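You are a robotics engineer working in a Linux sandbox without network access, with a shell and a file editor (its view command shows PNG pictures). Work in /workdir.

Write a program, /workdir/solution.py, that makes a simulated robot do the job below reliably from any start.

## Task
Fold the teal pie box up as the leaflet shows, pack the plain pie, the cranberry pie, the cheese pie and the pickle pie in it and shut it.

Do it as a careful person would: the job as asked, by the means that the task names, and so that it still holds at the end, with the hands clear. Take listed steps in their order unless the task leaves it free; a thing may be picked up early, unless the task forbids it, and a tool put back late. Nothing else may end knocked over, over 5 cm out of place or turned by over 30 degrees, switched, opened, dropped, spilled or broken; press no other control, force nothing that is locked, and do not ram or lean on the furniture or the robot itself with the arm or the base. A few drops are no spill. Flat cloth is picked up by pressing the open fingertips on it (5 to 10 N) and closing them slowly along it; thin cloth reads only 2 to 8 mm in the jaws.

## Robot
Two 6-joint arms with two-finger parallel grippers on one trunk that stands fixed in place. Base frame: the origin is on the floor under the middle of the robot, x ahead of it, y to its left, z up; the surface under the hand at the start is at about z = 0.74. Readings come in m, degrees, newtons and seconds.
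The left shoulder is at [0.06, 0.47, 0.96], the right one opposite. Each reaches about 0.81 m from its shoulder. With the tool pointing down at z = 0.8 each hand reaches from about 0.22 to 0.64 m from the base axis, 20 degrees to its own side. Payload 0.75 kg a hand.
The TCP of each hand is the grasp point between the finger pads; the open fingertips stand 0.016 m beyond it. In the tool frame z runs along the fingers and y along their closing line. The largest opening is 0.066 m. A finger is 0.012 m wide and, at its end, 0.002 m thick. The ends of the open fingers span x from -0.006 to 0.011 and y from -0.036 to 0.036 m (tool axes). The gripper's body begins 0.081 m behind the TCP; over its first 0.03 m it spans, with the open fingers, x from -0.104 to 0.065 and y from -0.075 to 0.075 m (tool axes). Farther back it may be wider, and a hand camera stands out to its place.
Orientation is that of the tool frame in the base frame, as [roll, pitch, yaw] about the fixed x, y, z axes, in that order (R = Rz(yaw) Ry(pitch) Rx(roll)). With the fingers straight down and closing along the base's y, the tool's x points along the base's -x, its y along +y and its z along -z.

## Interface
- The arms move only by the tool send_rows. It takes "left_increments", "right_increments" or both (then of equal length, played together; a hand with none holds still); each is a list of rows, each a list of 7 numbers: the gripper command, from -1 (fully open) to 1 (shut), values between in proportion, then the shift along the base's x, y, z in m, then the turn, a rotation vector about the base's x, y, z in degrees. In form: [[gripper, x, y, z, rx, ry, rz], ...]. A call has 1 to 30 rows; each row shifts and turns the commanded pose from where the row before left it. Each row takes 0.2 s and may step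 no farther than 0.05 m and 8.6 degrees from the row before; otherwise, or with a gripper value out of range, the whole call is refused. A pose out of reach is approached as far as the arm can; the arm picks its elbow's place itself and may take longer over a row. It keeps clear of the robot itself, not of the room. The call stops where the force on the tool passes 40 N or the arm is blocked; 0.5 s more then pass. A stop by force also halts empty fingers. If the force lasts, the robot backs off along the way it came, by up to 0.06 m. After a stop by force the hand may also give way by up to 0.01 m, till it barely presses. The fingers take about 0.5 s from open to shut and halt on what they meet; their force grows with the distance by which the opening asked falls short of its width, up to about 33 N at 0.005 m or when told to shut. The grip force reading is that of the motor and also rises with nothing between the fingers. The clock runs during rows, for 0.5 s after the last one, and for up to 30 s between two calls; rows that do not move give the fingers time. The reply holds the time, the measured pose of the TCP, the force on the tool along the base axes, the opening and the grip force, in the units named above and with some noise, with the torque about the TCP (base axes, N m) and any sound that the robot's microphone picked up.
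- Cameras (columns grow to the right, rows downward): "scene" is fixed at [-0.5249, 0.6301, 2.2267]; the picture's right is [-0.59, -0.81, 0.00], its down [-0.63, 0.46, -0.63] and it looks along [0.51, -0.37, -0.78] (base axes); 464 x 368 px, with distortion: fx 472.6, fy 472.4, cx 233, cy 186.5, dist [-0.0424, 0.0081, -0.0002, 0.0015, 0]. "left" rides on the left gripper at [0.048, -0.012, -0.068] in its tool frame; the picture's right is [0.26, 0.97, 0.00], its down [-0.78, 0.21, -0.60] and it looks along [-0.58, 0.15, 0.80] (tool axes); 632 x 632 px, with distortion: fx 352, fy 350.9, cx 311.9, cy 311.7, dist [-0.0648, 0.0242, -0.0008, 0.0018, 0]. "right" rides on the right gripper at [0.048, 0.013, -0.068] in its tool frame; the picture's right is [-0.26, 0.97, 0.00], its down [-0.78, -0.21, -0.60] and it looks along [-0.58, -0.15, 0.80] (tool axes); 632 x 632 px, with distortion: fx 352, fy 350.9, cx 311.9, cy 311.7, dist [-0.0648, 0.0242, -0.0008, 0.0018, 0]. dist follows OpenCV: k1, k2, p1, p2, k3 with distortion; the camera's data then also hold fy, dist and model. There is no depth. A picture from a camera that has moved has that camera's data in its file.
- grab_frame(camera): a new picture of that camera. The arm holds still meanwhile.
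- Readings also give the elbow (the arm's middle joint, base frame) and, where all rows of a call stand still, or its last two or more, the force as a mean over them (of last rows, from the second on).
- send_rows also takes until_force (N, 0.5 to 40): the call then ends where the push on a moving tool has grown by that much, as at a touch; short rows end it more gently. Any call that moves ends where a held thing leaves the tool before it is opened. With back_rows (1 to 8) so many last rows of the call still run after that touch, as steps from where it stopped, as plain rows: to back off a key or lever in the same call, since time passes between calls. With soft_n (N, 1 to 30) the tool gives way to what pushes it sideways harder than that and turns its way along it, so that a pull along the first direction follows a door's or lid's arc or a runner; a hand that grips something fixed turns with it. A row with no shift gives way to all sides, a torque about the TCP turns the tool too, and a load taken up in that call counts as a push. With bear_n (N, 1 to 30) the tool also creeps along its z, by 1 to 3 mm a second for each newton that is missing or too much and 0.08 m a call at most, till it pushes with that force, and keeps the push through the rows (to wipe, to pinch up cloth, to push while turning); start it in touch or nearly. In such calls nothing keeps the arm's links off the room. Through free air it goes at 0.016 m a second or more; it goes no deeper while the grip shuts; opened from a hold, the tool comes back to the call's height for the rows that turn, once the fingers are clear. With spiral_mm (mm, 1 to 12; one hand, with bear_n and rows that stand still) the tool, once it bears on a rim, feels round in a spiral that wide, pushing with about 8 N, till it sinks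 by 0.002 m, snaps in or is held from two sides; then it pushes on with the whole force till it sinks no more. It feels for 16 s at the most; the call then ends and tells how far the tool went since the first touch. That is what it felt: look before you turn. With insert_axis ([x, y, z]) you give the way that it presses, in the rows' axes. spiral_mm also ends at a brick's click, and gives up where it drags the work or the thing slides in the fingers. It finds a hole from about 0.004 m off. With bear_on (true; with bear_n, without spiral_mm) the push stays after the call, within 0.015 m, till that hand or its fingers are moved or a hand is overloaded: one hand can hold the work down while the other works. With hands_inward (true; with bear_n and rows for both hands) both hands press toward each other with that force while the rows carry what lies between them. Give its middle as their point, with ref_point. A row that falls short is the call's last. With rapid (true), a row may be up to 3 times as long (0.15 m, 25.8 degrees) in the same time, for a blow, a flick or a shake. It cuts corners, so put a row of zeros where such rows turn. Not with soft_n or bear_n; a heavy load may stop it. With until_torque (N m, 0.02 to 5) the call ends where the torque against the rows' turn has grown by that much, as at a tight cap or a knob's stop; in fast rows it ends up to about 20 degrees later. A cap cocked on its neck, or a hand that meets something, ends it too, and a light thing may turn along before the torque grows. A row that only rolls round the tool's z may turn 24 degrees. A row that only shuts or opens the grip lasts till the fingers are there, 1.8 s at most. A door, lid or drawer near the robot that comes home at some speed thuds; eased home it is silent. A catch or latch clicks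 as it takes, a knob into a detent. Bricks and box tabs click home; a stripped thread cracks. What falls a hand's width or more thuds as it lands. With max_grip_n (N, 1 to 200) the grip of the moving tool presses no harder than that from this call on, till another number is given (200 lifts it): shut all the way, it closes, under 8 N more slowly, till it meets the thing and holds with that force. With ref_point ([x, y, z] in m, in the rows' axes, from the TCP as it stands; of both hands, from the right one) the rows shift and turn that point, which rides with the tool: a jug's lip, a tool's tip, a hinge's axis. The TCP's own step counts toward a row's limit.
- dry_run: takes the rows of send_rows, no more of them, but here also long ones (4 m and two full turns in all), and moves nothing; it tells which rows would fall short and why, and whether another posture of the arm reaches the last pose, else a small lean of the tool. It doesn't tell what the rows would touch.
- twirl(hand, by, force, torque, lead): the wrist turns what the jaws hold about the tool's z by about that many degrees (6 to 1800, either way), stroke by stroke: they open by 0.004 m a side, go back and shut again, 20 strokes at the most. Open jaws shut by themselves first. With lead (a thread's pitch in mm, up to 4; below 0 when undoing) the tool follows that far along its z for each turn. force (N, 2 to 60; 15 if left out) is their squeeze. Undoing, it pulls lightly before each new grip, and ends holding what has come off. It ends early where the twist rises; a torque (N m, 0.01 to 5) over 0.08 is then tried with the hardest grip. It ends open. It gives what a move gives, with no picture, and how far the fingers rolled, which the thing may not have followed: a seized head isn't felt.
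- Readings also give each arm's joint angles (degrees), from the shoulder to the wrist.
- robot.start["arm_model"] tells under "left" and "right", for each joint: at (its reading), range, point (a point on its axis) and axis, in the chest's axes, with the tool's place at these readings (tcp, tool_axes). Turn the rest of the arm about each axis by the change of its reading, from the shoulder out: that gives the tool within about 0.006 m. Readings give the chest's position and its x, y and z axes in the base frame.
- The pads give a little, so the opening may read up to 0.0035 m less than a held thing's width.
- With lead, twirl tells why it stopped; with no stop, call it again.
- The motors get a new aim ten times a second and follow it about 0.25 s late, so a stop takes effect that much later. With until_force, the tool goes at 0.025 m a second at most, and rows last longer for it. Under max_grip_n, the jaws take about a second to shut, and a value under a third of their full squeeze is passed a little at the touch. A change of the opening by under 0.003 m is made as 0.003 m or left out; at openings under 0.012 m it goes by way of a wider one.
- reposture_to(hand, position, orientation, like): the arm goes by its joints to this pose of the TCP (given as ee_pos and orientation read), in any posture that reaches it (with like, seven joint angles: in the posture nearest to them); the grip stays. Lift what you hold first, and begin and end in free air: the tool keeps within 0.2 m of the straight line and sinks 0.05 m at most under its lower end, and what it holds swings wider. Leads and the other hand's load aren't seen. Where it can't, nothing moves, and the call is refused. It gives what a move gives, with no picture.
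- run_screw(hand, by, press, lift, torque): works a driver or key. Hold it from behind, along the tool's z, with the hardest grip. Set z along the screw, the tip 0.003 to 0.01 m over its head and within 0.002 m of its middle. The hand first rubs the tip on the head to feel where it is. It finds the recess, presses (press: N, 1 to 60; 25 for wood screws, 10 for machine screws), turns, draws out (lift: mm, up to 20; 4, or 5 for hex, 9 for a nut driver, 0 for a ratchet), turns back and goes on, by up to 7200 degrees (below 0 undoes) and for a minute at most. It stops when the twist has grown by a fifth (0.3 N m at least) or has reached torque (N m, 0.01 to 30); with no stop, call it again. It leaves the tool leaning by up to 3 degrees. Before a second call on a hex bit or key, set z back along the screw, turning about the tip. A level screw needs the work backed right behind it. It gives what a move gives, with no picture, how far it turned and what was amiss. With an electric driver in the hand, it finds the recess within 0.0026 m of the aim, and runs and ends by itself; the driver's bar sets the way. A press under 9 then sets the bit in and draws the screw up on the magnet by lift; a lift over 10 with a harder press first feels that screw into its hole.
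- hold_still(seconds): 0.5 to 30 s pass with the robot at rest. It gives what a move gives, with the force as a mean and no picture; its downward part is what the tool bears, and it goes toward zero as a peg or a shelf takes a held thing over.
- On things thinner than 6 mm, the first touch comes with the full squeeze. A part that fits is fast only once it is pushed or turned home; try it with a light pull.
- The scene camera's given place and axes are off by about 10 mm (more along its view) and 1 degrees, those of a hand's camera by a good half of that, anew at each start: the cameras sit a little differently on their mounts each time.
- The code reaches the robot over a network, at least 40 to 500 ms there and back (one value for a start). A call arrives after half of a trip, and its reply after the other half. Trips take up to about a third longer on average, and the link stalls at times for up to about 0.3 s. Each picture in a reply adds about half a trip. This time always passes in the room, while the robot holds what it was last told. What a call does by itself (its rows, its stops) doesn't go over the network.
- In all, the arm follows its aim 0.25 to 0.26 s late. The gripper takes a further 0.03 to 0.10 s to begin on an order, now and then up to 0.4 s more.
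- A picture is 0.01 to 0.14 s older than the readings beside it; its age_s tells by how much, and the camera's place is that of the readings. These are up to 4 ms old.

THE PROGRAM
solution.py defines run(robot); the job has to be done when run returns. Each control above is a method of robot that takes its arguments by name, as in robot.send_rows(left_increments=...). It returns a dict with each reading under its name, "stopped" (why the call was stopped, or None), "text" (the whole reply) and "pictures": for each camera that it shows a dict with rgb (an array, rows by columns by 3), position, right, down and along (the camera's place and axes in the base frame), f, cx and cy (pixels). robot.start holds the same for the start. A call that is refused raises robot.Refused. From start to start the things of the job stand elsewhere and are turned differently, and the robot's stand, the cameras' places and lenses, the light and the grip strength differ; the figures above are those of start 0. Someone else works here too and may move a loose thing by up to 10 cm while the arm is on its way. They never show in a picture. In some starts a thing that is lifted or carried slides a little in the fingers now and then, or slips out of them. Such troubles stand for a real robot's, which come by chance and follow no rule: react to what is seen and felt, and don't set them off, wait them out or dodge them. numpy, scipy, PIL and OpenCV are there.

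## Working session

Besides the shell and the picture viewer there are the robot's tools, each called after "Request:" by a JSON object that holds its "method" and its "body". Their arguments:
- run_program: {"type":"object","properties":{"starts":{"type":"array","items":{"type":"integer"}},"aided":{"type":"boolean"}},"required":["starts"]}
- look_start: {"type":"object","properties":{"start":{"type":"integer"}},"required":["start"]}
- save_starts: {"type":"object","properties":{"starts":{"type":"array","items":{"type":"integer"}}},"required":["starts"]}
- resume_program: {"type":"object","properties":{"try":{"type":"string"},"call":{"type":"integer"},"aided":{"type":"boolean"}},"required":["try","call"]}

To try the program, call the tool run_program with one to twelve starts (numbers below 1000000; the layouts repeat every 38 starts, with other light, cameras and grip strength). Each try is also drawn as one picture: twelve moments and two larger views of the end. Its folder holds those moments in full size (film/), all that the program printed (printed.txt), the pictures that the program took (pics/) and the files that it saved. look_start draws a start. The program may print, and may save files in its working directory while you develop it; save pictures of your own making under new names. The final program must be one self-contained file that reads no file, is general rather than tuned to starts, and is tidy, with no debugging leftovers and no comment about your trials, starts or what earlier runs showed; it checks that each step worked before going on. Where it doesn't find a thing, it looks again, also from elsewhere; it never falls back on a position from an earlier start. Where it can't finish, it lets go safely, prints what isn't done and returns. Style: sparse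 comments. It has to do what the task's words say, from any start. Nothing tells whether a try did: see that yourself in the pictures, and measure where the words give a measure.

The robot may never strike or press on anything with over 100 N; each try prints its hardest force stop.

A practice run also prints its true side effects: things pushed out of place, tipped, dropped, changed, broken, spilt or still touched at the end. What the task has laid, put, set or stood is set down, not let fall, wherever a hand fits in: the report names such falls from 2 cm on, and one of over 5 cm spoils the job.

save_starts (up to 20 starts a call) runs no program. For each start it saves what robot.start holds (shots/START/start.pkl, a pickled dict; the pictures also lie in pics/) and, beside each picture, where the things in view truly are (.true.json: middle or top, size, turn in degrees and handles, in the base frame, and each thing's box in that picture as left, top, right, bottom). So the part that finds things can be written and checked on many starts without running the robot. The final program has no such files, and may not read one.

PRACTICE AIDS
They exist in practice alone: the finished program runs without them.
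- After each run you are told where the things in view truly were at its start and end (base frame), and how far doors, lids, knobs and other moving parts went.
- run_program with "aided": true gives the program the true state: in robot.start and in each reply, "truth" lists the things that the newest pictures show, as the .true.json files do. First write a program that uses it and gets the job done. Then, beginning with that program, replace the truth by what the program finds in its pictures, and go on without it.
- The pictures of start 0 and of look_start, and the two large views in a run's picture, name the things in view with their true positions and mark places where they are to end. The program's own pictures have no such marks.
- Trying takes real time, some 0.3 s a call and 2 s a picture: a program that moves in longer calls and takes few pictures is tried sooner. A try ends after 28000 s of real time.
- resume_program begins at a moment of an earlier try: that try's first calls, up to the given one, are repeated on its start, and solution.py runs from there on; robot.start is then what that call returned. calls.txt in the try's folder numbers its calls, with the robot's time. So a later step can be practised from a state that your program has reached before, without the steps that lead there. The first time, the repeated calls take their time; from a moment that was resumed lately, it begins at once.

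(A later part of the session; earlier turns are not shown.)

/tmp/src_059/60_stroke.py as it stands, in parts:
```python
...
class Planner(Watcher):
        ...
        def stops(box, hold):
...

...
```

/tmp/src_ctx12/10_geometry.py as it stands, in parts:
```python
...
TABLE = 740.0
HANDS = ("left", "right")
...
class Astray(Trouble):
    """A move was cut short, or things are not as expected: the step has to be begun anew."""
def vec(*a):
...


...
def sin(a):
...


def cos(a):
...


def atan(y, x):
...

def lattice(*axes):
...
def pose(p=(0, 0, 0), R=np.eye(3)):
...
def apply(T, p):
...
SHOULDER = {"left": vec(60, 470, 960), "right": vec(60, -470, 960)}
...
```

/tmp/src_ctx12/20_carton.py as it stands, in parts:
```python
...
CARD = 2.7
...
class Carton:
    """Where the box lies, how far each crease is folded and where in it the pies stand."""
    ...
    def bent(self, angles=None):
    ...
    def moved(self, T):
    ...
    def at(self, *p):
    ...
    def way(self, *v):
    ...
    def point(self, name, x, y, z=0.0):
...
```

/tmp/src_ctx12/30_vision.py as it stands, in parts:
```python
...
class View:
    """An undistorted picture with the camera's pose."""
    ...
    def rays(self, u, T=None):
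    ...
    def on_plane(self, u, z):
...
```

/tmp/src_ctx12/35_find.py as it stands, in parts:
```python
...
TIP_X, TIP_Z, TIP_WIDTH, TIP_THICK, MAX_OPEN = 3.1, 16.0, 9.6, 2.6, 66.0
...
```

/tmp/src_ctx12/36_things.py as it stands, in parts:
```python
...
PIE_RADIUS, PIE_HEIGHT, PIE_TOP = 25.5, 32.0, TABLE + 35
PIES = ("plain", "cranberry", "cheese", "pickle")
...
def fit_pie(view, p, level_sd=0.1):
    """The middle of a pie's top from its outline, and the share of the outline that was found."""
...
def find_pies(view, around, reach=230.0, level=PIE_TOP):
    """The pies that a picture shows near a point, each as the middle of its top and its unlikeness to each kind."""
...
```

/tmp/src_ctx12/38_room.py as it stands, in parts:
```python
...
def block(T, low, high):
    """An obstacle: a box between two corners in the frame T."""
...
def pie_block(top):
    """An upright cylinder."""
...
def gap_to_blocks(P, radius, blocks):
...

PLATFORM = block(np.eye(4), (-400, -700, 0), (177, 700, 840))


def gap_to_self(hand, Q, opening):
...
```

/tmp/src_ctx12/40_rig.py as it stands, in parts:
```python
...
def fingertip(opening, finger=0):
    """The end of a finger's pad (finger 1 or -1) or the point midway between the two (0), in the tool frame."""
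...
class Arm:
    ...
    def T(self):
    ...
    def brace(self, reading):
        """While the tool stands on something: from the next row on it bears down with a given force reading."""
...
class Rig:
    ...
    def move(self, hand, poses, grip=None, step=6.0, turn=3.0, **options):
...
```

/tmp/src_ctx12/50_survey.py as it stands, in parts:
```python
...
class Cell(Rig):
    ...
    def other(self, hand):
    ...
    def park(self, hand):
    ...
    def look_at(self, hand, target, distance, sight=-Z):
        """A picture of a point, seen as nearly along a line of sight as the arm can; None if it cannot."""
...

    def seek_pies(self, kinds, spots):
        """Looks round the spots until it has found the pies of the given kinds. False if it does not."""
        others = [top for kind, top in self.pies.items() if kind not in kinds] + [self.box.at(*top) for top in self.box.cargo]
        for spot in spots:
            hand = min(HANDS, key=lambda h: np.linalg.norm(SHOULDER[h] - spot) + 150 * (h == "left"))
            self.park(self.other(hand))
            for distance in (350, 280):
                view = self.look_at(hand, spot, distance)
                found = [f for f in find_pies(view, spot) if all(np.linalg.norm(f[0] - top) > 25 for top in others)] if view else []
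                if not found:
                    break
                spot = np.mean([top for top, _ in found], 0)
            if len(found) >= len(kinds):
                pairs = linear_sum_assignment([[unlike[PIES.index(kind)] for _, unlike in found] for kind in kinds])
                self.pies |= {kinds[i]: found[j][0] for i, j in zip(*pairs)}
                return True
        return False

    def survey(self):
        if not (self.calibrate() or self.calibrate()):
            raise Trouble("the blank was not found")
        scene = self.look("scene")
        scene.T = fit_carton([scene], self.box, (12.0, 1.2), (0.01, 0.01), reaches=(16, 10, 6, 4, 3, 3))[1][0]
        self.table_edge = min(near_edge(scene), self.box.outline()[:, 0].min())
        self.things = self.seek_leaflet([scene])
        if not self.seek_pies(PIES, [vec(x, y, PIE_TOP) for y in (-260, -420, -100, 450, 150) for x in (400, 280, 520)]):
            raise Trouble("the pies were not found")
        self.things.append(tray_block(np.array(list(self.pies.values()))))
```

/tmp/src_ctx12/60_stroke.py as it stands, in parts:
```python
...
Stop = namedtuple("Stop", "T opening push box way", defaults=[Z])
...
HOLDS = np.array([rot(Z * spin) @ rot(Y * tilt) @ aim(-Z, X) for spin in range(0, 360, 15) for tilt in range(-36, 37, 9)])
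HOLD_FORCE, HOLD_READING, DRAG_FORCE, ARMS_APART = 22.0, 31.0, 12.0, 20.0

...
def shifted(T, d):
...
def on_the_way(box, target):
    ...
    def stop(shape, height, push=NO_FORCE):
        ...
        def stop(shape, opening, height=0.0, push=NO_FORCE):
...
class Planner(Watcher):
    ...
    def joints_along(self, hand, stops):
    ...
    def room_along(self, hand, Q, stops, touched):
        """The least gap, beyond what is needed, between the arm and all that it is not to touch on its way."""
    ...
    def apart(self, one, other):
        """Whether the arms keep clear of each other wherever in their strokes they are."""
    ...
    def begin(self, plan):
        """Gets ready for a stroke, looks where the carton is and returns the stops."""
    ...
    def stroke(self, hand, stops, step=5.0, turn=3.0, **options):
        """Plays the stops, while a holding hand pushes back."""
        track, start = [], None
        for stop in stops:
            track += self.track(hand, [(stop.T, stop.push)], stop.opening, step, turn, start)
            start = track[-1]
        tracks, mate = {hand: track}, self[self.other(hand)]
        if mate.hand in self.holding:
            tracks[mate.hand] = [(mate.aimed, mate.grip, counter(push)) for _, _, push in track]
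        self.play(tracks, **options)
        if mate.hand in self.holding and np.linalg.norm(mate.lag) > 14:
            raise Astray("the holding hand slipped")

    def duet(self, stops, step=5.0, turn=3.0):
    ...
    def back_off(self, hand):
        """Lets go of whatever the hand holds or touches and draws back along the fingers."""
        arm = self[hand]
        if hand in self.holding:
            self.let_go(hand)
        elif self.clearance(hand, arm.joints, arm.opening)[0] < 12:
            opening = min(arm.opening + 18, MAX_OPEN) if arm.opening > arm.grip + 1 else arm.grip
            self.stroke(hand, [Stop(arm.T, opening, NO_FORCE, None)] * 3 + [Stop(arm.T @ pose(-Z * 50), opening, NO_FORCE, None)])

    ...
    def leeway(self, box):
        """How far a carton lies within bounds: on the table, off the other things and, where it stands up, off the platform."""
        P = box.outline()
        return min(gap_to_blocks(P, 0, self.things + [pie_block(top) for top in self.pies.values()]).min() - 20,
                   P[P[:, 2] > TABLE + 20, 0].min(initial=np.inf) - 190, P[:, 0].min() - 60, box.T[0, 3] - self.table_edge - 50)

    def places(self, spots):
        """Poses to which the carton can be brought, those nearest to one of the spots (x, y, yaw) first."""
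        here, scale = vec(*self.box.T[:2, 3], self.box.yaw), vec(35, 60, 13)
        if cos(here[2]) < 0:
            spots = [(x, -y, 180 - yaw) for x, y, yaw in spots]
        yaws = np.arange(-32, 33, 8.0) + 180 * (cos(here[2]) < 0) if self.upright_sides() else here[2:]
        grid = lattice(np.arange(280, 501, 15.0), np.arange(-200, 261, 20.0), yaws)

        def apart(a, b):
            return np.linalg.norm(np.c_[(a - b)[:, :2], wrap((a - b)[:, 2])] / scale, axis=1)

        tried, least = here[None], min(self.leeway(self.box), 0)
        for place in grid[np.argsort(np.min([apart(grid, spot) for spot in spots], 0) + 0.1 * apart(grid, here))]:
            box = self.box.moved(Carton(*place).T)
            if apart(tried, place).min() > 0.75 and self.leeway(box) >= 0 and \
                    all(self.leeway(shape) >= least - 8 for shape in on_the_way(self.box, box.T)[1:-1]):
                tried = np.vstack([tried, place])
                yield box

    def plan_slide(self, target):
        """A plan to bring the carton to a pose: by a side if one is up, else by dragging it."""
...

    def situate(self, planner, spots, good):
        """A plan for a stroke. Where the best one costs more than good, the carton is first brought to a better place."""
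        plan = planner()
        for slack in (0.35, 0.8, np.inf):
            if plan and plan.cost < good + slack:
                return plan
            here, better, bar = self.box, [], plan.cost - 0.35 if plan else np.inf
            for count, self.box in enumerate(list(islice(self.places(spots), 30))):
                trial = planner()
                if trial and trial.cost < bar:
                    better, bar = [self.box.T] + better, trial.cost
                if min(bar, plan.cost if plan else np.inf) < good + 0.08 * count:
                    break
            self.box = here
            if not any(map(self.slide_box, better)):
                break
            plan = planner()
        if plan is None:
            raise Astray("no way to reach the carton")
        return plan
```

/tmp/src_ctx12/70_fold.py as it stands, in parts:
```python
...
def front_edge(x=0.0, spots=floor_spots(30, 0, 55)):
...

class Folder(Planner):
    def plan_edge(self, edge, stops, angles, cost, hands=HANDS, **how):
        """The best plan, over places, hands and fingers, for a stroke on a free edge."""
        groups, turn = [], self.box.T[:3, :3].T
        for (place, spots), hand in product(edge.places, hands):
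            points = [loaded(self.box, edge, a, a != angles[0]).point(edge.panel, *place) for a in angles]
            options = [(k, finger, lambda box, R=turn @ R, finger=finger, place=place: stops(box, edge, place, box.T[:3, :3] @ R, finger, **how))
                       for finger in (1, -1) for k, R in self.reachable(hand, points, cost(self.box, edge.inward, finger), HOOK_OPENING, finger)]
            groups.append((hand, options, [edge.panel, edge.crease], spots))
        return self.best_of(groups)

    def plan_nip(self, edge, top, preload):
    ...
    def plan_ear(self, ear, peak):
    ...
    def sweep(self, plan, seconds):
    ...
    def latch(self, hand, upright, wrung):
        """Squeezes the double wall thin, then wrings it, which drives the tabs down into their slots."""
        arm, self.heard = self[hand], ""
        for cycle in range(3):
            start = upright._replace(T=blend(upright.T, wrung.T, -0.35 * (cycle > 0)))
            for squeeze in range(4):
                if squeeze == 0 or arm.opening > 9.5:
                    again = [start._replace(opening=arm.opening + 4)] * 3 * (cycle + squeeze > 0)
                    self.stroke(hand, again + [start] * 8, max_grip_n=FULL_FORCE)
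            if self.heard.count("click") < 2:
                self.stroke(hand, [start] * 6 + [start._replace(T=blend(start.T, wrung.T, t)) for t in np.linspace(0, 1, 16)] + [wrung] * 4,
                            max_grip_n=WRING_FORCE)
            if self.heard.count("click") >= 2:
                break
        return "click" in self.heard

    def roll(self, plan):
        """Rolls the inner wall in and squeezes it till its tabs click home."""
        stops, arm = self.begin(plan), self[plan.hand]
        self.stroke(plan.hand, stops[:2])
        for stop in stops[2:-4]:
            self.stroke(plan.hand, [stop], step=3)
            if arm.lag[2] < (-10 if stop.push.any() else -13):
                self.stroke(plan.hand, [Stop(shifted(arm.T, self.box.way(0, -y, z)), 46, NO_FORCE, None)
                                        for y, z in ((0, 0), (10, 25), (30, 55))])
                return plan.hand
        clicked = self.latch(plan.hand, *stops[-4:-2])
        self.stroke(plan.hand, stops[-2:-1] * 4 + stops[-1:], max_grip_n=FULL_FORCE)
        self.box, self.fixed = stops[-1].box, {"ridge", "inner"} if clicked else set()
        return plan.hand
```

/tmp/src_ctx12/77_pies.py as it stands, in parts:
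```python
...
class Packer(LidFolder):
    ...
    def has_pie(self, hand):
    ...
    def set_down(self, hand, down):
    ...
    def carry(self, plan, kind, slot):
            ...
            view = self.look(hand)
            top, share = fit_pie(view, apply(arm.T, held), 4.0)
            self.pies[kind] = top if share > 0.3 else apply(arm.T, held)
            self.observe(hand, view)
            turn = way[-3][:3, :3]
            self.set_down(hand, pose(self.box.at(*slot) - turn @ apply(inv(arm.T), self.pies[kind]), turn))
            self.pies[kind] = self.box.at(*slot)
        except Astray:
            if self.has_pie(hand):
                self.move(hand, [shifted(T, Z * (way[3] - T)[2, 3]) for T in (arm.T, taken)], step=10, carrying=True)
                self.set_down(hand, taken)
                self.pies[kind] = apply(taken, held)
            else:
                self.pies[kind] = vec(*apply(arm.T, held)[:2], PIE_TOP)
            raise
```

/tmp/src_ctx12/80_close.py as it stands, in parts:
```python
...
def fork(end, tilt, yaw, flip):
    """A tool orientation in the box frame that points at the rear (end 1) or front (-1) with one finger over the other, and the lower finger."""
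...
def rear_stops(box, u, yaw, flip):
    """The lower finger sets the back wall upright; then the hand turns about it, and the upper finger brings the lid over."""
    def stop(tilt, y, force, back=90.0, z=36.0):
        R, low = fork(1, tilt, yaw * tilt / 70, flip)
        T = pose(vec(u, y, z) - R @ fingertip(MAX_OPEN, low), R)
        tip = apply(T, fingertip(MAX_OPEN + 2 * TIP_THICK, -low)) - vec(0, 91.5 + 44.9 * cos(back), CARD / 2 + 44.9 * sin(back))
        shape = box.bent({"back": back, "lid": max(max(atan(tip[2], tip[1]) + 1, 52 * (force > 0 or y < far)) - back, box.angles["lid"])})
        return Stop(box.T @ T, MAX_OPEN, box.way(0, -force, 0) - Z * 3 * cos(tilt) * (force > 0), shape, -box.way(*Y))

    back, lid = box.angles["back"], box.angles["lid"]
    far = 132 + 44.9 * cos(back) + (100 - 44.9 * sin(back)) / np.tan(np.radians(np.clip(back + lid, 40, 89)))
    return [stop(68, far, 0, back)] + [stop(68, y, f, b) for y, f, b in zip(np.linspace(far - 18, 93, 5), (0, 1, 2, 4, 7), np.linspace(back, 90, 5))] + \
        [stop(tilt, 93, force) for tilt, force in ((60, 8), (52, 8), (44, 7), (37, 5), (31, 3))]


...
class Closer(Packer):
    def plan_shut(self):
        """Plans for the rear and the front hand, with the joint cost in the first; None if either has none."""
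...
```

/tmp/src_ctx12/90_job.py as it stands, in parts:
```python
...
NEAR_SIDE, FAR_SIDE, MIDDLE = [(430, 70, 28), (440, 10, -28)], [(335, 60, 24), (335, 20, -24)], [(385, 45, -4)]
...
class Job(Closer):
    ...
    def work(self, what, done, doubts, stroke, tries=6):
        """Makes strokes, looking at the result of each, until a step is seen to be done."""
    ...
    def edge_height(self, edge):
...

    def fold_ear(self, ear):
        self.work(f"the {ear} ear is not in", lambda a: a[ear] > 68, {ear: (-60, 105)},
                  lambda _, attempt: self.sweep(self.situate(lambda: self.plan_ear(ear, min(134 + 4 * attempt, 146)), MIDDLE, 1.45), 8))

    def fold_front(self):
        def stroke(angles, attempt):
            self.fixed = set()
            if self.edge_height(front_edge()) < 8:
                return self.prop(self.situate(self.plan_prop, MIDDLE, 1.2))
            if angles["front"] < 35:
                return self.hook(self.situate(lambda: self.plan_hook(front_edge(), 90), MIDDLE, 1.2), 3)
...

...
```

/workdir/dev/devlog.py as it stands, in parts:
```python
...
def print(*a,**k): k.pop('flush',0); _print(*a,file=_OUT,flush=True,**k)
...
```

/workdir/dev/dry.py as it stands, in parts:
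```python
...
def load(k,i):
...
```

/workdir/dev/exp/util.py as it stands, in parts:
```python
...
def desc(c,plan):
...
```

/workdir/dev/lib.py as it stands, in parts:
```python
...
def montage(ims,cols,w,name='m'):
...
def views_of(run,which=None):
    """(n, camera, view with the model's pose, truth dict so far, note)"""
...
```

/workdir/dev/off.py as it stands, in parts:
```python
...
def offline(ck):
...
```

View /workdir/runs/075_start24/film.png

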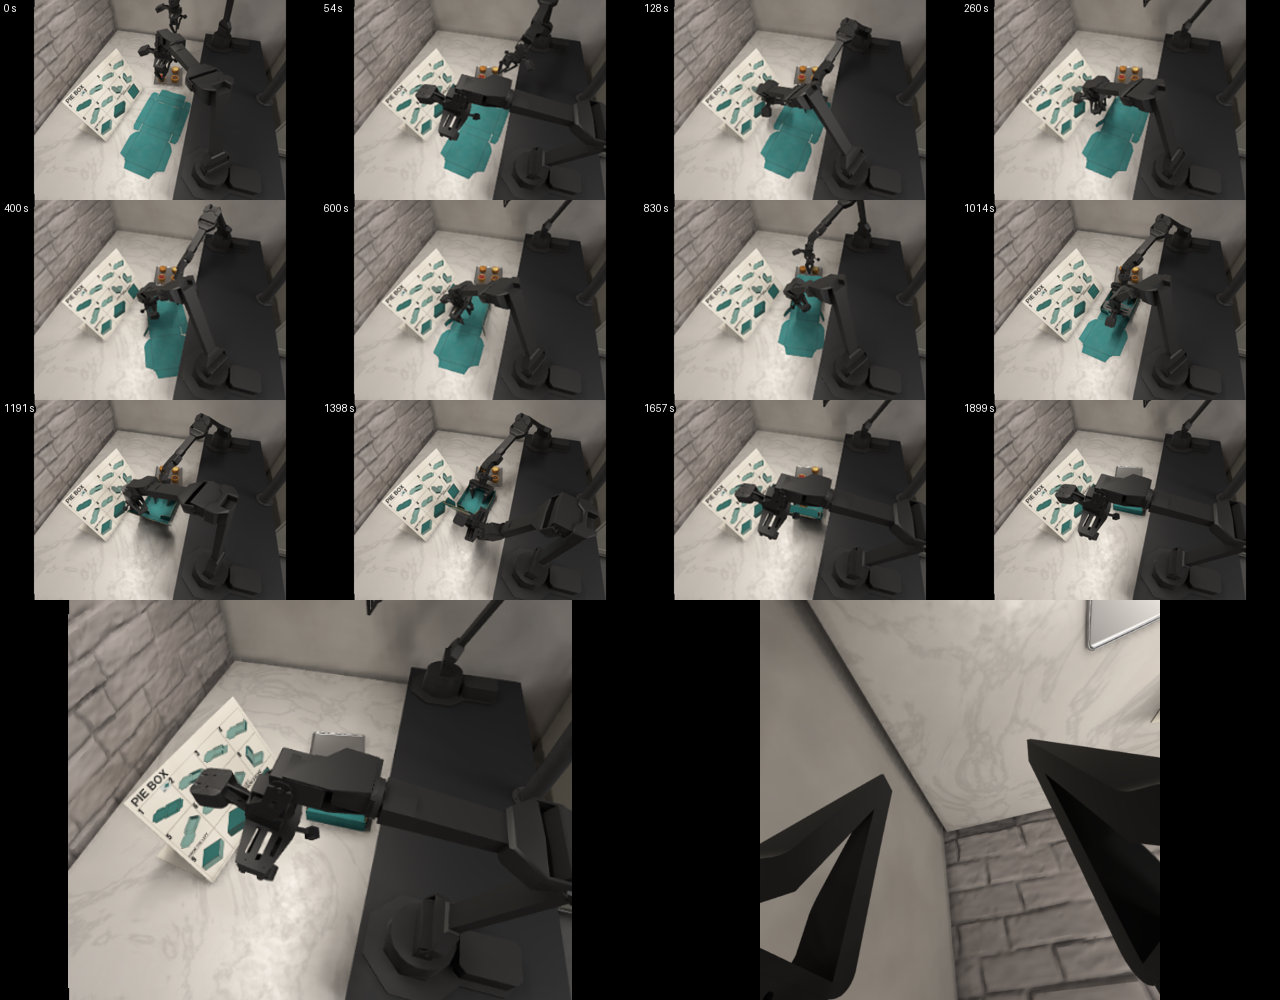

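```bash
cd /workdir && cat > /tmp/t4.py <<'E'
exec(open('/workdir/dev/lib.py').read())
best=[]
for d in sorted(_g.glob('/workdir/runs/07[345]_*')):
    for f in _g.glob(d+'/pics/*_left.json')+_g.glob(d+'/pics/*_right.json'):
        j=json.load(open(f))
        if 'along' in j: best.append((j['along'][0],j['position'],f))
best.sort(key=lambda b:b[0]+b[1][2])
for b in best[:8]: print(b)
seen=set(); ims=[]
for b in best:
    d=b[2].split('/')[3]
    if d in seen: continue
    seen.add(d); im=cv2.imread(b[2][:-5]+'.png'); 
    if im is None: continue
    ims.append(np.clip((im/255.)**0.55*255,0,255).astype(np.uint8))
    if len(ims)==4: break
montage(ims,4,450,'under')
E
python3 /tmp/t4.py
```

```text
(-0.8981, [0.5699, 0.2536, 0.8565], '/workdir/runs/073_start16/pics/104_left.json')
(-0.8937, [0.5708, 0.2522, 0.8577], '/workdir/runs/075_start16/pics/103_left.json')
(-0.8629, [0.4846, -0.115, 0.8338], '/workdir/runs/073_start16/pics/306_right.json')
(-0.8627, [0.4552, -0.1259, 0.8395], '/workdir/runs/073_start31/pics/292_right.json')
(-0.9026, [0.4591, 0.0699, 0.8801], '/workdir/runs/073_start8/pics/180_left.json')
(-0.866, [0.3383, 0.1247, 0.8635], '/workdir/runs/075_start24/pics/584_left.json')
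(-0.8626, [0.3385, 0.1237, 0.8738], '/workdir/runs/075_start24/pics/591_left.json')
(-0.8633, [0.4745, -0.0653, 0.9013], '/workdir/runs/073_start8/pics/158_right.json')
```

View /workdir/view/under.png

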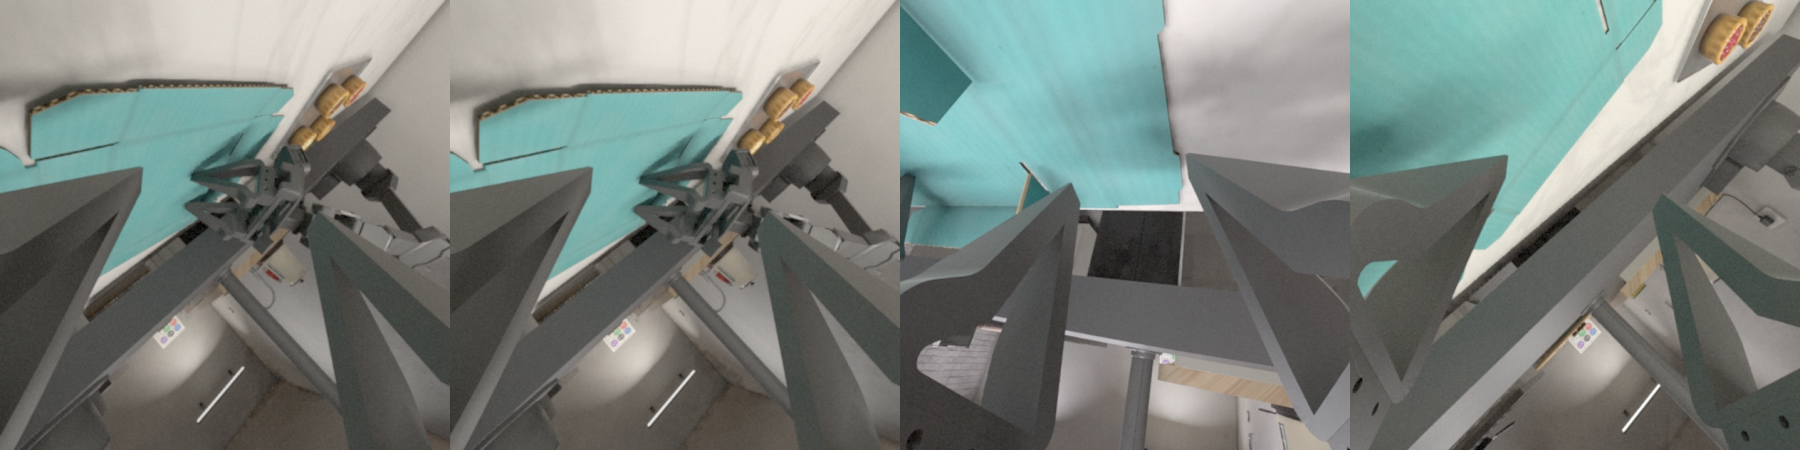

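```bash
cd /workdir && cat > /tmp/t5.py <<'E'
exec(open('/workdir/dev/lib.py').read())
f='/workdir/runs/073_start31/pics/292_right'
j=json.load(open(f+'.json')); j['rgb']=cv2.imread(f+'.png')[...,::-1]; v=View(j)
k=632/450
for name,u in dict(slab_low=(1130-900,282),slab_top=(1130-900,338),colL=(1090-900,270),colL2=(1100-900,215),colR=(1178-900,275),colR2=(1180-900,215),table=(1130-900,210)).items():
    u=vec(*u)*k; d=v.rays(u); o=v.T[:3,3]
    print(name,'at x=172',o+d*(172-o[0])/d[0],'at x=0',o+d*(0-o[0])/d[0],'at x=-100',o+d*(-100-o[0])/d[0],'z=740',v.on_plane(u,740))
E
python3 /tmp/t5.py
```

```text
slab_low at x=172 [172.   -48.21 783.48] at x=0 [  0.    -1.03 749.45] at x=-100 [-100.     26.4   729.67] z=740 [-47.78  12.08 740.  ]
slab_top at x=172 [172.   -56.58 841.97] at x=0 [  0.   -14.47 843.46] at x=-100 [-100.     10.    844.33] z=740 [11886.08 -2924.01   740.  ]
colL at x=172 [172.     4.7  773.62] at x=0 [ -0.    84.03 733.6 ] at x=-100 [-100.    130.14  710.34] z=740 [ 27.5   71.35 740.  ]
colL2 at x=172 [172.     6.74 696.89] at x=0 [  0.    87.3  610.28] at x=-100 [-100.    134.13  559.93] z=740 [257.61 -33.35 740.  ]
colR at x=172 [ 172.   -101.98  770.49] at x=0 [  0.   -87.46 728.58] at x=-100 [-100.    -79.01  704.21] z=740 [ 46.87 -91.42 740.  ]
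colR2 at x=172 [172.   -99.98 695.16] at x=0 [  0.   -84.23 607.5 ] at x=-100 [-100.    -75.08  556.53] z=740 [ 259.97 -108.03  740.  ]
table at x=172 [172.   -34.67 688.74] at x=0 [  0.    20.75 597.18] at x=-100 [-100.     52.96  543.94] z=740 [268.29 -65.69 740.  ]
```

```bash
cd /workdir && python3 dev/p.py 73 27 | tail -22 | cut -c1-220; tail -5 runs/073_start27/printed.txt; (timeout 500 python3 dev/dry.py 26 > /tmp/d26.txt 2>&1; cat /tmp/d26.txt)
```

```text
414 ! stopped in row 22 (left hand): the held thing left the tool
415 ! stopped in row 10 (left hand): the held thing left the tool
416 ! stopped in row 4 (left hand): the held thing left the tool
418 peak wing-=154 box=385,40,-9 lag 2,2,0
424 SEE l [389,43] -9 back=41/42 lid=14/nan wing-=92/94
424 == the lid's flap is not folded in
424 PLAN 0.34 l+0 at [-1,248,199] hold [-1,4]
430 peak bear-=83 bear+=84 back=35 lid=23 flap=103 lag 1,0,-1
435 SEE l [389,42] -9 back=37/38 lid=19/18 flap=57/57 || bear-=84 bear+=85
436 SLIDE to [340,0] 0
439 PLAN 0.31 l+0 at [-88,27,38]
447 SEE l [341,3] 0 || lid=17 box=338,1,-1
447 CARRY plain [466,-345,775] [466,-345,760]
447 PLAN 3.35 r+0 at [125,-343,28]
456 ! right hand out of reach,approached as far as the arm can: row 8 (row 8: the arm would meet the other arm; short by 0.009 m and 2.0 degrees)
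457 ! right hand out of reach,approached as far as the arm can: row 1 (row 1: the arm would meet the other arm; short by 0.015 m and 2.0 degrees)
457 astray out of reach,approached as far as the arm can: row 1 (row 1: the arm would meet the other arm; short by 0.015 m and 2.0 degrees)
457 RECOVER Astray: out of reach,approached as far as the arm can: row 1 (row 1: the arm would meet the other arm; short by 0.015 m and 2.0 degrees)
458 ! right hand out of reach,approached as far as the arm can: row 1 (row 1: the arm would meet the other arm; short by 0.006 m and 1.0 degrees)
468 SEE l [341,3] 0
480 FAILED packing the pies Trouble('the plain pie is not packed')
483 END lid=17 wing-=94 wing+=95 flap=57 box=338,1,-1 real 1856
26 [387 136 164] [l>280,140,164] n2.0l h2.1r [l>385,100,-156] n1.8r h2.4r [l>430,80,-164] e1.5l e1.1l P1.2l h1.1l R1.1l e1.1r [l>385,120,172] e1.6r n0.9r [l>430,20,-164] U1.7r [r>385,-40,-172] b1.3r c1.0r [r>400,-60,180] b1.3r c1.0r b1.0r p4.2r p3.0r p3.2r p2.7r S0.3r 139s
```

```bash
cd /workdir && cat > /tmp/t6.py <<'E'
exec(open('/workdir/dev/lib.py').read())
ims=[]
for n,h,v,truth,note in views_of('/workdir/runs/073_start27',range(455,484)):
    t=truth.get('plain pie'); print(n,h,t and (t['centre'],t['n'],t.get('size'),t.get('tilt')))
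    if h!='scene':
        p=np.array(t['centre'])*1000+Z*16
        f=find_pies(v,p); print('   ',[(np.round(a),np.round(b,2)) for a,b in f], fit_pie(v,p))
        im=v.rgb[...,::-1].copy(); cv2.putText(im,str(n),(5,30),0,1,(0,255,255),2); ims.append(im)
montage(ims[-8:],4,400,'m')
E
python3 /tmp/t6.py
```

```text
465 left ([0.385, -0.008, 0.759], 465, [0.051, 0.051, 0.032], 0)
    [(array([388.,  -7., 775.]), array([0.03, 1.09, 0.07, 0.79]))] (array([388.15,  -6.69, 775.  ]), np.float64(0.8333333333333334))
468 left ([0.385, -0.008, 0.759], 468, [0.051, 0.051, 0.032], 0)
    [(array([387.,  -7., 775.]), array([0.04, 1.08, 0.09, 0.78]))] (array([387.29,  -7.16, 775.  ]), np.float64(1.0))
472 right ([0.385, -0.008, 0.759], 472, [0.051, 0.051, 0.032], 0)
    [] (array([385.,  -8., 775.]), np.float64(0.0))
477 right ([0.385, -0.008, 0.759], 477, [0.051, 0.051, 0.032], 0)
    [] (array([385.,  -8., 775.]), np.float64(0.0))
480 right ([0.385, -0.008, 0.759], 480, [0.051, 0.051, 0.032], 0)
    [] (array([385.16,  -4.09, 775.  ]), np.float64(0.42857142857142855))
483 scene ([0.385, -0.008, 0.759], 483, [0.051, 0.051, 0.032], 0)
```

View /workdir/view/m.png

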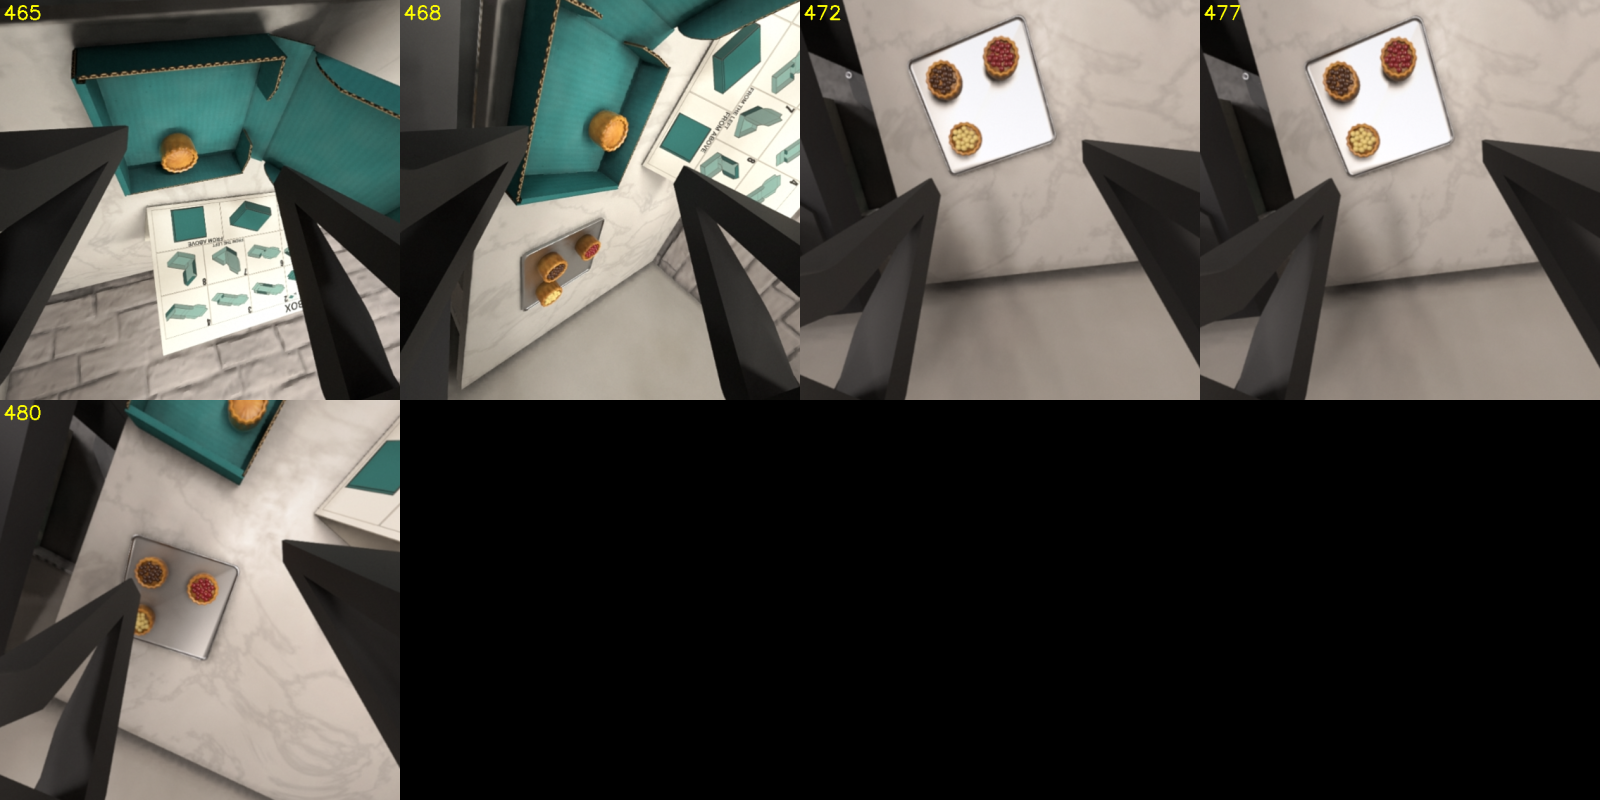

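```bash
cd /workdir && python3 - <<'E'
import re
def sub(f,a,b,n=1):
    s=open(f).read(); assert s.count(a)>=1,(f,a); open(f,'w').write(s.replace(a,b) if n==0 else s.replace(a,b,n))
# room
sub('src/38_room.py','PLATFORM = block(np.eye(4), (-400, -700, 0), (177, 700, 840))\n','PLATFORM = block(np.eye(4), (-400, -700, 0), (177, 700, 840))\nTRUNK = block(np.eye(4), (-400, -90, 0), (5, 90, 840))\n')
sub('src/60_stroke.py','''        return min(gap_to_blocks(P, 0, self.things + [pie_block(top) for top in self.pies.values()]).min() - 20,
                   P[P[:, 2] > TABLE + 20, 0].min(initial=np.inf) - 190, P[:, 0].min() - 60, box.T[0, 3] - self.table_edge - 50)
''','''        return min(gap_to_blocks(P, 0, [TRUNK] + self.things + [pie_block(top) for top in self.pies.values()]).min() - 20,
                   P[P[:, 2] > TABLE + 20, 0].min(initial=np.inf) - 190, min(box.T[0, 3], P[:, 0].mean() + 20) - self.table_edge - 50)

    def free_slide(self, box, target):
        least = min(self.leeway(box), 0) - 8
        return self.leeway(box.moved(target)) >= 0 and all(self.leeway(shape) >= least for shape in on_the_way(box, target)[1:-1])
''')
sub('src/60_stroke.py','''        tried, least = here[None], min(self.leeway(self.box), 0)
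''','''        tried = here[None]
''')
sub('src/60_stroke.py','''            box = self.box.moved(Carton(*place).T)
            if apart(tried, place).min() > 0.75 and self.leeway(box) >= 0 and \\
                    all(self.leeway(shape) >= least - 8 for shape in on_the_way(self.box, box.T)[1:-1]):
                tried = np.vstack([tried, place])
                yield box
''','''            if apart(tried, place).min() > 0.75 and self.free_slide(self.box, Carton(*place).T):
                tried = np.vstack([tried, place])
                yield self.box.moved(Carton(*place).T)
''')
sub('src/60_stroke.py','''    def situate(self, planner, spots, good):''','''    def ways_round(self):
        """Lists of poses by way of which the carton can be turned, where it has room, till its lid points to the left."""
        start = self.box.yaw % 360
        ways = product((0, 360), (0, -40, 40), lattice(np.arange(300, 481, 15.0), np.arange(60, 341, 20.0)))
        for end, pivot, spot in sorted(ways, key=lambda way: np.linalg.norm(way[2] - (385, 150)) + abs(way[1])):
            legs = [Carton(*spot, yaw).T @ pose(-Y * pivot) for yaw in np.linspace(start, end, 2 + int(abs(end - start) / 70))]
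            if all(self.leeway(self.box.moved(T)) >= 6 for T in legs[1:]) and \\
                    all(self.free_slide(self.box.moved(A), B) for A, B in zip([self.box.T] + legs, legs)):
                yield legs

    def turn_round(self):
        """Turns a carton that lies the other way round, if it can be done; the arms get at it better then."""
        here = self.box
        for legs in islice(self.ways_round(), 12 * (cos(here.yaw) < 0.7)):
            for T in legs:
                if not self.plan_slide(T):
                    self.box = here
                    break
                self.box = here.moved(T)
            else:
                self.box = here
                return all(map(self.slide_box, legs))

    def situate(self, planner, spots, good):''')
sub('src/60_stroke.py','''        if mate.hand in self.holding and np.linalg.norm(mate.lag) > 14:
            raise Astray("the holding hand slipped")
''','''        if mate.hand in self.holding:
            if np.linalg.norm(mate.lag) > 14:
                raise Astray("the holding hand slipped")
            if np.linalg.norm(mate.force) > 35:
                mate.brace(mate.force[2] - 3)
''')
sub('src/60_stroke.py','22.0, 31.0, 12.0, 20.0','22.0, 30.0, 12.0, 20.0')
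# latch
sub('src/70_fold.py','''        arm, self.heard = self[hand], ""
        for cycle in range(3):''','''        arm = self[hand]
        for cycle in range(3):''')
sub('src/70_fold.py','''            if self.heard.count("click") >= 2:
                break
        return "click" in self.heard
''','''            if self.heard.count("click") >= 2:
                break
        self.wrung += 1
''')
sub('src/70_fold.py','''        stops, arm = self.begin(plan), self[plan.hand]
        self.stroke(plan.hand, stops[:2])
''','''        stops, arm = self.begin(plan), self[plan.hand]
        if self.box.angles["front"] < 80:
            self.heard, self.wrung = "", 0
        self.stroke(plan.hand, stops[:2])
''')
sub('src/70_fold.py','''        clicked = self.latch(plan.hand, *stops[-4:-2])
''','''        self.latch(plan.hand, *stops[-4:-2])
''')
sub('src/70_fold.py','''{"ridge", "inner"} if clicked else set()''','''{"ridge", "inner"} if "click" in self.heard or self.wrung > 2 else set()''')
sub('src/70_fold.py','''class Folder(Planner):
''','''class Folder(Planner):
    wrung = 0

''')
sub('src/90_job.py','''            if self.edge_height(front_edge()) < 8:''','''            if angles["front"] < 35 and self.edge_height(front_edge()) < 8:''')
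sub('src/90_job.py','''    def fold_ear(self, ear):
        self.work(f"the {ear} ear is not in", lambda a: a[ear] > 68, {ear: (-60, 105)},
                  lambda _, attempt: self.sweep(self.situate(lambda: self.plan_ear(ear, min(134 + 4 * attempt, 146)), MIDDLE, 1.45), 8))
''','''    def fold_ear(self, ear):
        def stroke(_, attempt):
            self.turn_round()
            return self.sweep(self.situate(lambda: self.plan_ear(ear, min(134 + 4 * attempt, 146)), MIDDLE, 1.45), 8)

        self.work(f"the {ear} ear is not in", lambda a: a[ear] > 68, {ear: (-60, 105)}, stroke)
''')
# closing
sub('src/80_close.py','''    return [stop(68, far, 0, back)] + [stop(68, y, f, b) for y, f, b in zip(np.linspace(far - 18, 93, 5), (0, 1, 2, 4, 7), np.linspace(back, 90, 5))] + \\''',
'''    return [stop(68, far + 25, 0, back)] + [stop(68, y, f, b) for y, f, b in zip(np.linspace(far - 18, 93, 5), (0, 1, 2, 4, 7), np.linspace(back, 90, 5))] + \\''')
E
cat > /tmp/t7.py <<'E'
exec(open('/workdir/dev/off.py').read())
c=offline('075_start1:488')
print({k:round(v) for k,v in c.box.angles.items()},c.box.T[:2,3],c.box.yaw)
for back,lid in ((23,16),(22,14),(20,12),(18,12),(44,17)):
    c.box=c.box.bent(dict(back=back,lid=lid))
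    t=time.time(); p=c.plan_shut(); print(back,lid,end=' '); desc(c,p)
    s=rear_stops(c.box,0,0,-1); Q=c.joints_along('left',s)
    print(None if Q is None else [round(c.room_along('left',Q[i:i+1],s[i:i+1],["back","lid"])) for i in range(len(s))])
E
python3 /tmp/t7.py
```

```text
{'front': 89, 'ridge': 80, 'inner': 99, 'back': 23, 'lid': 15, 'flap': 58, 'side+': 89, 'fear+': 90, 'bear+': 81, 'wing+': 95, 'side-': 88, 'fear-': 90, 'bear-': 81, 'wing-': 95} [340.2  17.9] 0.21629451134096667
23 16 PLAN 0.40 l+1 at [3, 256, 73] z [0, -93, -37] y [0, 37, -93] ease 14 
[19, 26, 25, 26, 26, 23, 22, 22, 22, 21, 21]
22 14 PLAN 0.44 l+1 at [3, 257, 73] z [0, -93, -37] y [0, 37, -93] ease 14 
[10, 26, 18, 26, 26, 23, 22, 22, 22, 21, 21]
20 12 no plan
[-2, 26, 15, 26, 26, 23, 22, 22, 22, 21, 21]
18 12 no plan
[-1, 26, 14, 26, 26, 23, 22, 22, 22, 21, 21]
44 17 PLAN 0.40 l+1 at [3, 187, 73] z [0, -93, -37] y [0, 37, -93] ease 14 
[26, 26, 26, 26, 26, 23, 22, 22, 22, 21, 21]
```

```bash
cd /workdir && python3 - <<'E'
def sub(f,a,b,n=1):
    s=open(f).read(); assert s.count(a)>=1,(f,a); open(f,'w').write(s.replace(a,b,n))
sub('src/80_close.py','''    def stop(tilt, y, force, back=90.0, z=36.0):
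        R, low = fork(1, tilt, yaw * tilt / 70, flip)
        T = pose(vec(u, y, z) - R @ fingertip(MAX_OPEN, low), R)
        tip = apply(T, fingertip(MAX_OPEN + 2 * TIP_THICK, -low)) - vec(0, 91.5 + 44.9 * cos(back), CARD / 2 + 44.9 * sin(back))
        shape = box.bent({"back": back, "lid": max(max(atan(tip[2], tip[1]) + 1, 52 * (force > 0 or y < far)) - back, box.angles["lid"])})
        return Stop(box.T @ T, MAX_OPEN, box.way(0, -force, 0) - Z * 3 * cos(tilt) * (force > 0), shape, -box.way(*Y))

    back, lid = box.angles["back"], box.angles["lid"]
    far = 132 + 44.9 * cos(back) + (100 - 44.9 * sin(back)) / np.tan(np.radians(np.clip(back + lid, 40, 89)))
''','''    def stop(tilt, y, force, back=90.0, z=36.0):
        R, low = fork(1, tilt, yaw * tilt / 70, flip)
        opening = MAX_OPEN if force else (height - 39) / sin(tilt)
        T = pose(vec(u, y, z) - R @ fingertip(opening, low), R)
        tip = apply(T, fingertip(opening + 2 * TIP_THICK, -low)) - vec(0, 91.5 + 44.9 * cos(back), CARD / 2 + 44.9 * sin(back))
        shape = box.bent({"back": back, "lid": max(max(atan(tip[2], tip[1]) + 1, 52 * (y < far)) - back, box.angles["lid"])})
        return Stop(box.T @ T, opening, box.way(0, -force, 0) - Z * 3 * cos(tilt) * (force > 0), shape, -box.way(*Y))

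    back, slope = box.angles["back"], np.clip(box.angles["back"] + box.angles["lid"], 25, 89)
    height = np.clip(box.point("lid", 0, 309.6)[2] - TABLE - 35, 55, 100)
    far = 132 + 44.9 * cos(back) + (height - 44.9 * sin(back)) * cos(slope) / sin(slope)
''')
# pies
sub('src/50_survey.py',open('src/50_survey.py').read().split('    def seek_pies')[1].split('    def survey')[0],'''(self, kinds, spots):
        """Looks round the spots until it has found the pies of the given kinds. False if it does not."""
        packed, known = [self.box.at(*top) for top in self.box.cargo], []
        for spot in spots:
            hand = min(HANDS, key=lambda h: np.linalg.norm(SHOULDER[h] - spot) + 150 * (h == "left"))
            self.park(self.other(hand))
            for distance in (350, 280):
                view = self.look_at(hand, spot, distance)
                found = [f for f in find_pies(view, spot) if all(np.linalg.norm(f[0] - top) > 25 for top in packed)] if view else []
                known = found + [k for k in known if all(np.linalg.norm(k[0] - top) > 35 for top, _ in found)]
                if not found:
                    break
                spot = np.mean([top for top, _ in found], 0)
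            if len(known) >= len(kinds):
                pairs = linear_sum_assignment([[unlike[PIES.index(kind)] for _, unlike in known] for kind in kinds])
                self.pies = {kinds[i]: known[j][0] for i, j in zip(*pairs)}
                return True
        return False

''')
sub('src/77_pies.py','''            if self.has_pie(hand):
                self.move(hand, [shifted(T, Z * (way[3] - T)[2, 3]) for T in (arm.T, taken)], step=10, carrying=True)
                self.set_down(hand, taken)
                self.pies[kind] = apply(taken, held)
            else:
                self.pies[kind] = vec(*apply(arm.T, held)[:2], PIE_TOP)
            raise''','''            self.pies[kind] = vec(*apply(arm.T, held)[:2], PIE_TOP)
            if self.has_pie(hand):
                self.move(hand, [shifted(T, Z * (way[3] - T)[2, 3]) for T in (arm.T, taken)], step=10, carrying=True)
                self.set_down(hand, taken)
                self.pies[kind] = apply(taken, held)
            raise''')
E
python3 /tmp/t7.py
```

```text
{'front': 89, 'ridge': 80, 'inner': 99, 'back': 23, 'lid': 15, 'flap': 58, 'side+': 89, 'fear+': 90, 'bear+': 81, 'wing+': 95, 'side-': 88, 'fear-': 90, 'bear-': 81, 'wing-': 95} [340.2  17.9] 0.21629451134096667
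23 16 PLAN 0.40 l+1 at [3, 252, 69] z [0, -93, -37] y [0, 37, -93] ease 14 
[22, 22, 24, 26, 26, 23, 22, 22, 22, 21, 21]
22 14 PLAN 0.41 l+1 at [3, 255, 65] z [0, -93, -37] y [0, 37, -93] ease 14 
[19, 19, 17, 26, 26, 23, 22, 22, 22, 21, 21]
20 12 PLAN 0.42 l+1 at [3, 257, 59] z [0, -93, -37] y [0, 37, -93] ease 14 
[13, 13, 14, 26, 26, 23, 22, 22, 22, 21, 21]
18 12 PLAN 0.44 l+1 at [3, 258, 56] z [0, -93, -37] y [0, 37, -93] ease 14 
[9, 9, 15, 26, 26, 23, 22, 22, 22, 21, 21]
44 17 PLAN 0.40 l+1 at [3, 187, 72] z [0, -93, -37] y [0, 37, -93] ease 14 
[26, 26, 26, 26, 26, 23, 22, 22, 22, 21, 21]
```

```bash
cd /workdir && cat > /tmp/t8.py <<'E'
import pickle,sys,glob,numpy as np
for d in sorted(glob.glob('/workdir/runs/07[35]_*')):
    f=open(d+'/log.pkl','rb'); last={}; out=[]
    while True:
        try: e=pickle.load(f)
        except EOFError: break
        for t in e['reply'].get('truth',[]) or []:
            n=t['name']
            if ('pie' in n and 'box' not in n) or 'leaf' in n:
                c=np.array(t['centre'])*1000
                if n in last and np.linalg.norm(c-last[n][0])>3 and abs(c[2]-last[n][0][2])<0.9 and abs(c[2]-760)<0.9 or n in last and 'tray' in n and np.linalg.norm(c-last[n][0])>2: out.append(f"{n} {last[n][1]}->{e['n']} {last[n][0]}->{c}")
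                last[n]=(c,e['n'])
    print(d[-12:],out)
E
python3 /tmp/t8.py; python3 dev/p.py 75 9 | grep -A22 "CARRY plain" | cut -c1-160
```

```text
s/073_start0 []
/073_start12 []
/073_start16 ['pickle pie 333->334 [ 331. -165.  760.]->[ 301. -166.  760.]']
/073_start20 []
/073_start27 []
s/073_start3 []
/073_start31 []
s/073_start8 []
s/075_start0 []
s/075_start1 []
/075_start14 []
/075_start16 []
/075_start24 []
/075_start33 []
s/075_start5 []
s/075_start9 ['plain pie 532->533 [ 489. -261.  760.]->[ 488. -264.  760.]', 'cranberry pie 547->548 [ 472. -175.  760.]->[ 456. -248.  760.]']
523 CARRY plain [488,-260,775] [489,-261,760]
524 PLAN 3.23 r+0 at [142,-259,29]
545 CARRY cranberry [469,-174,775] [472,-175,760]
547 PLAN 2.73 r+0 at [125,-173,30]
549 astray the cranberry pie is not where it was
549 RECOVER Astray: the cranberry pie is not where it was
554 SEE l [342,1] 0
561 CARRY cranberry [456,-247,775] [456,-248,760]
562 PLAN 2.63 r+0 at [116,-249,29]
579 CARRY cheese [402,-278,775] [403,-278,760]
580 PLAN 2.79 r+0 at [62,-276,30]
596 CARRY pickle [384,-193,775] [385,-192,760]
597 PLAN 2.40 r+0 at [46,-190,30]
613 == the lid is not shut
613 PLAN 0.43 l+1 at [3,236,73]
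615 PLAN 0.38 r+0 at [3,-113,45]
638 peak side-=89 back=91 lid=91 flap=89 box=340,-9,0 lag 0,0,1
649 SEE r [342,-7] 0 back=91/89 lid=90/92 flap=57/88! bear-=79/90! || bear-=90 box=340,-10,0
649 DONE
655 END box=340,-10,0 real 2410
```

```bash
cd /workdir && python3 dev/p.py 73 16 | awk '$1>=315 && $1<=345' | cut -c1-170; python3 - <<'E'
import pickle
f=open('/workdir/runs/073_start16/log.pkl','rb')
while True:
    e=pickle.load(f)
    if e['n']>336: break
    if e['n']>329: r=e['reply']; print(e['n'],e['name'],r.get('right_ee_pos'),r.get('right_orientation'),r.get('right_force'),r.get('left_ee_pos'),[t['centre'] for t in r.get('truth',[]) or [] if t['name']=='pickle pie'])
E
```

```text
315 SEE r [415,97] 0 front=45/48 || fear-=84 fear+=80 box=412,95,0
315 SLIDE to [385,40] 0
317 PLAN 0.27 l+0 at [-92,27,37]
327 SEE l [387,38] 0 || side-=81 front=47 box=384,38,0
327 PLAN 0.95 r+1 at [3,-167,72] hold [2,56]
330 send_rows [0.3908, -0.136, 0.8522] [157.6, -1.3, -179.3] [-3.4, -2.0, 1.5] [0.3847, 0.0935, 0.7987] [[0.331, -0.165, 0.76]]
331 grab_frame None None None None [[0.331, -0.165, 0.76]]
332 send_rows [0.391, -0.1358, 0.8524] [157.6, -1.2, -179.3] [-0.4, -0.2, -1.3] [0.3858, 0.0934, 0.7548] [[0.331, -0.165, 0.76]]
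333 grab_frame None None None None [[0.331, -0.165, 0.76]]
334 send_rows [0.3914, -0.132, 0.8105] [157.6, -1.7, 180.0] [1.0, -0.1, 2.0] [0.3857, 0.0936, 0.7547] [[0.301, -0.166, 0.76]]
335 send_rows [0.3924, -0.1245, 0.8122] [157.5, -1.5, -180.0] [-3.3, -3.2, 1.2] [0.3856, 0.0937, 0.7547] [[0.301, -0.166, 0.76]]
336 send_rows [0.3933, -0.1009, 0.819] [157.6, -1.3, 179.8] [-3.9, -4.3, 1.2] [0.3855, 0.0937, 0.7547] [[0.301, -0.166, 0.76]]
```

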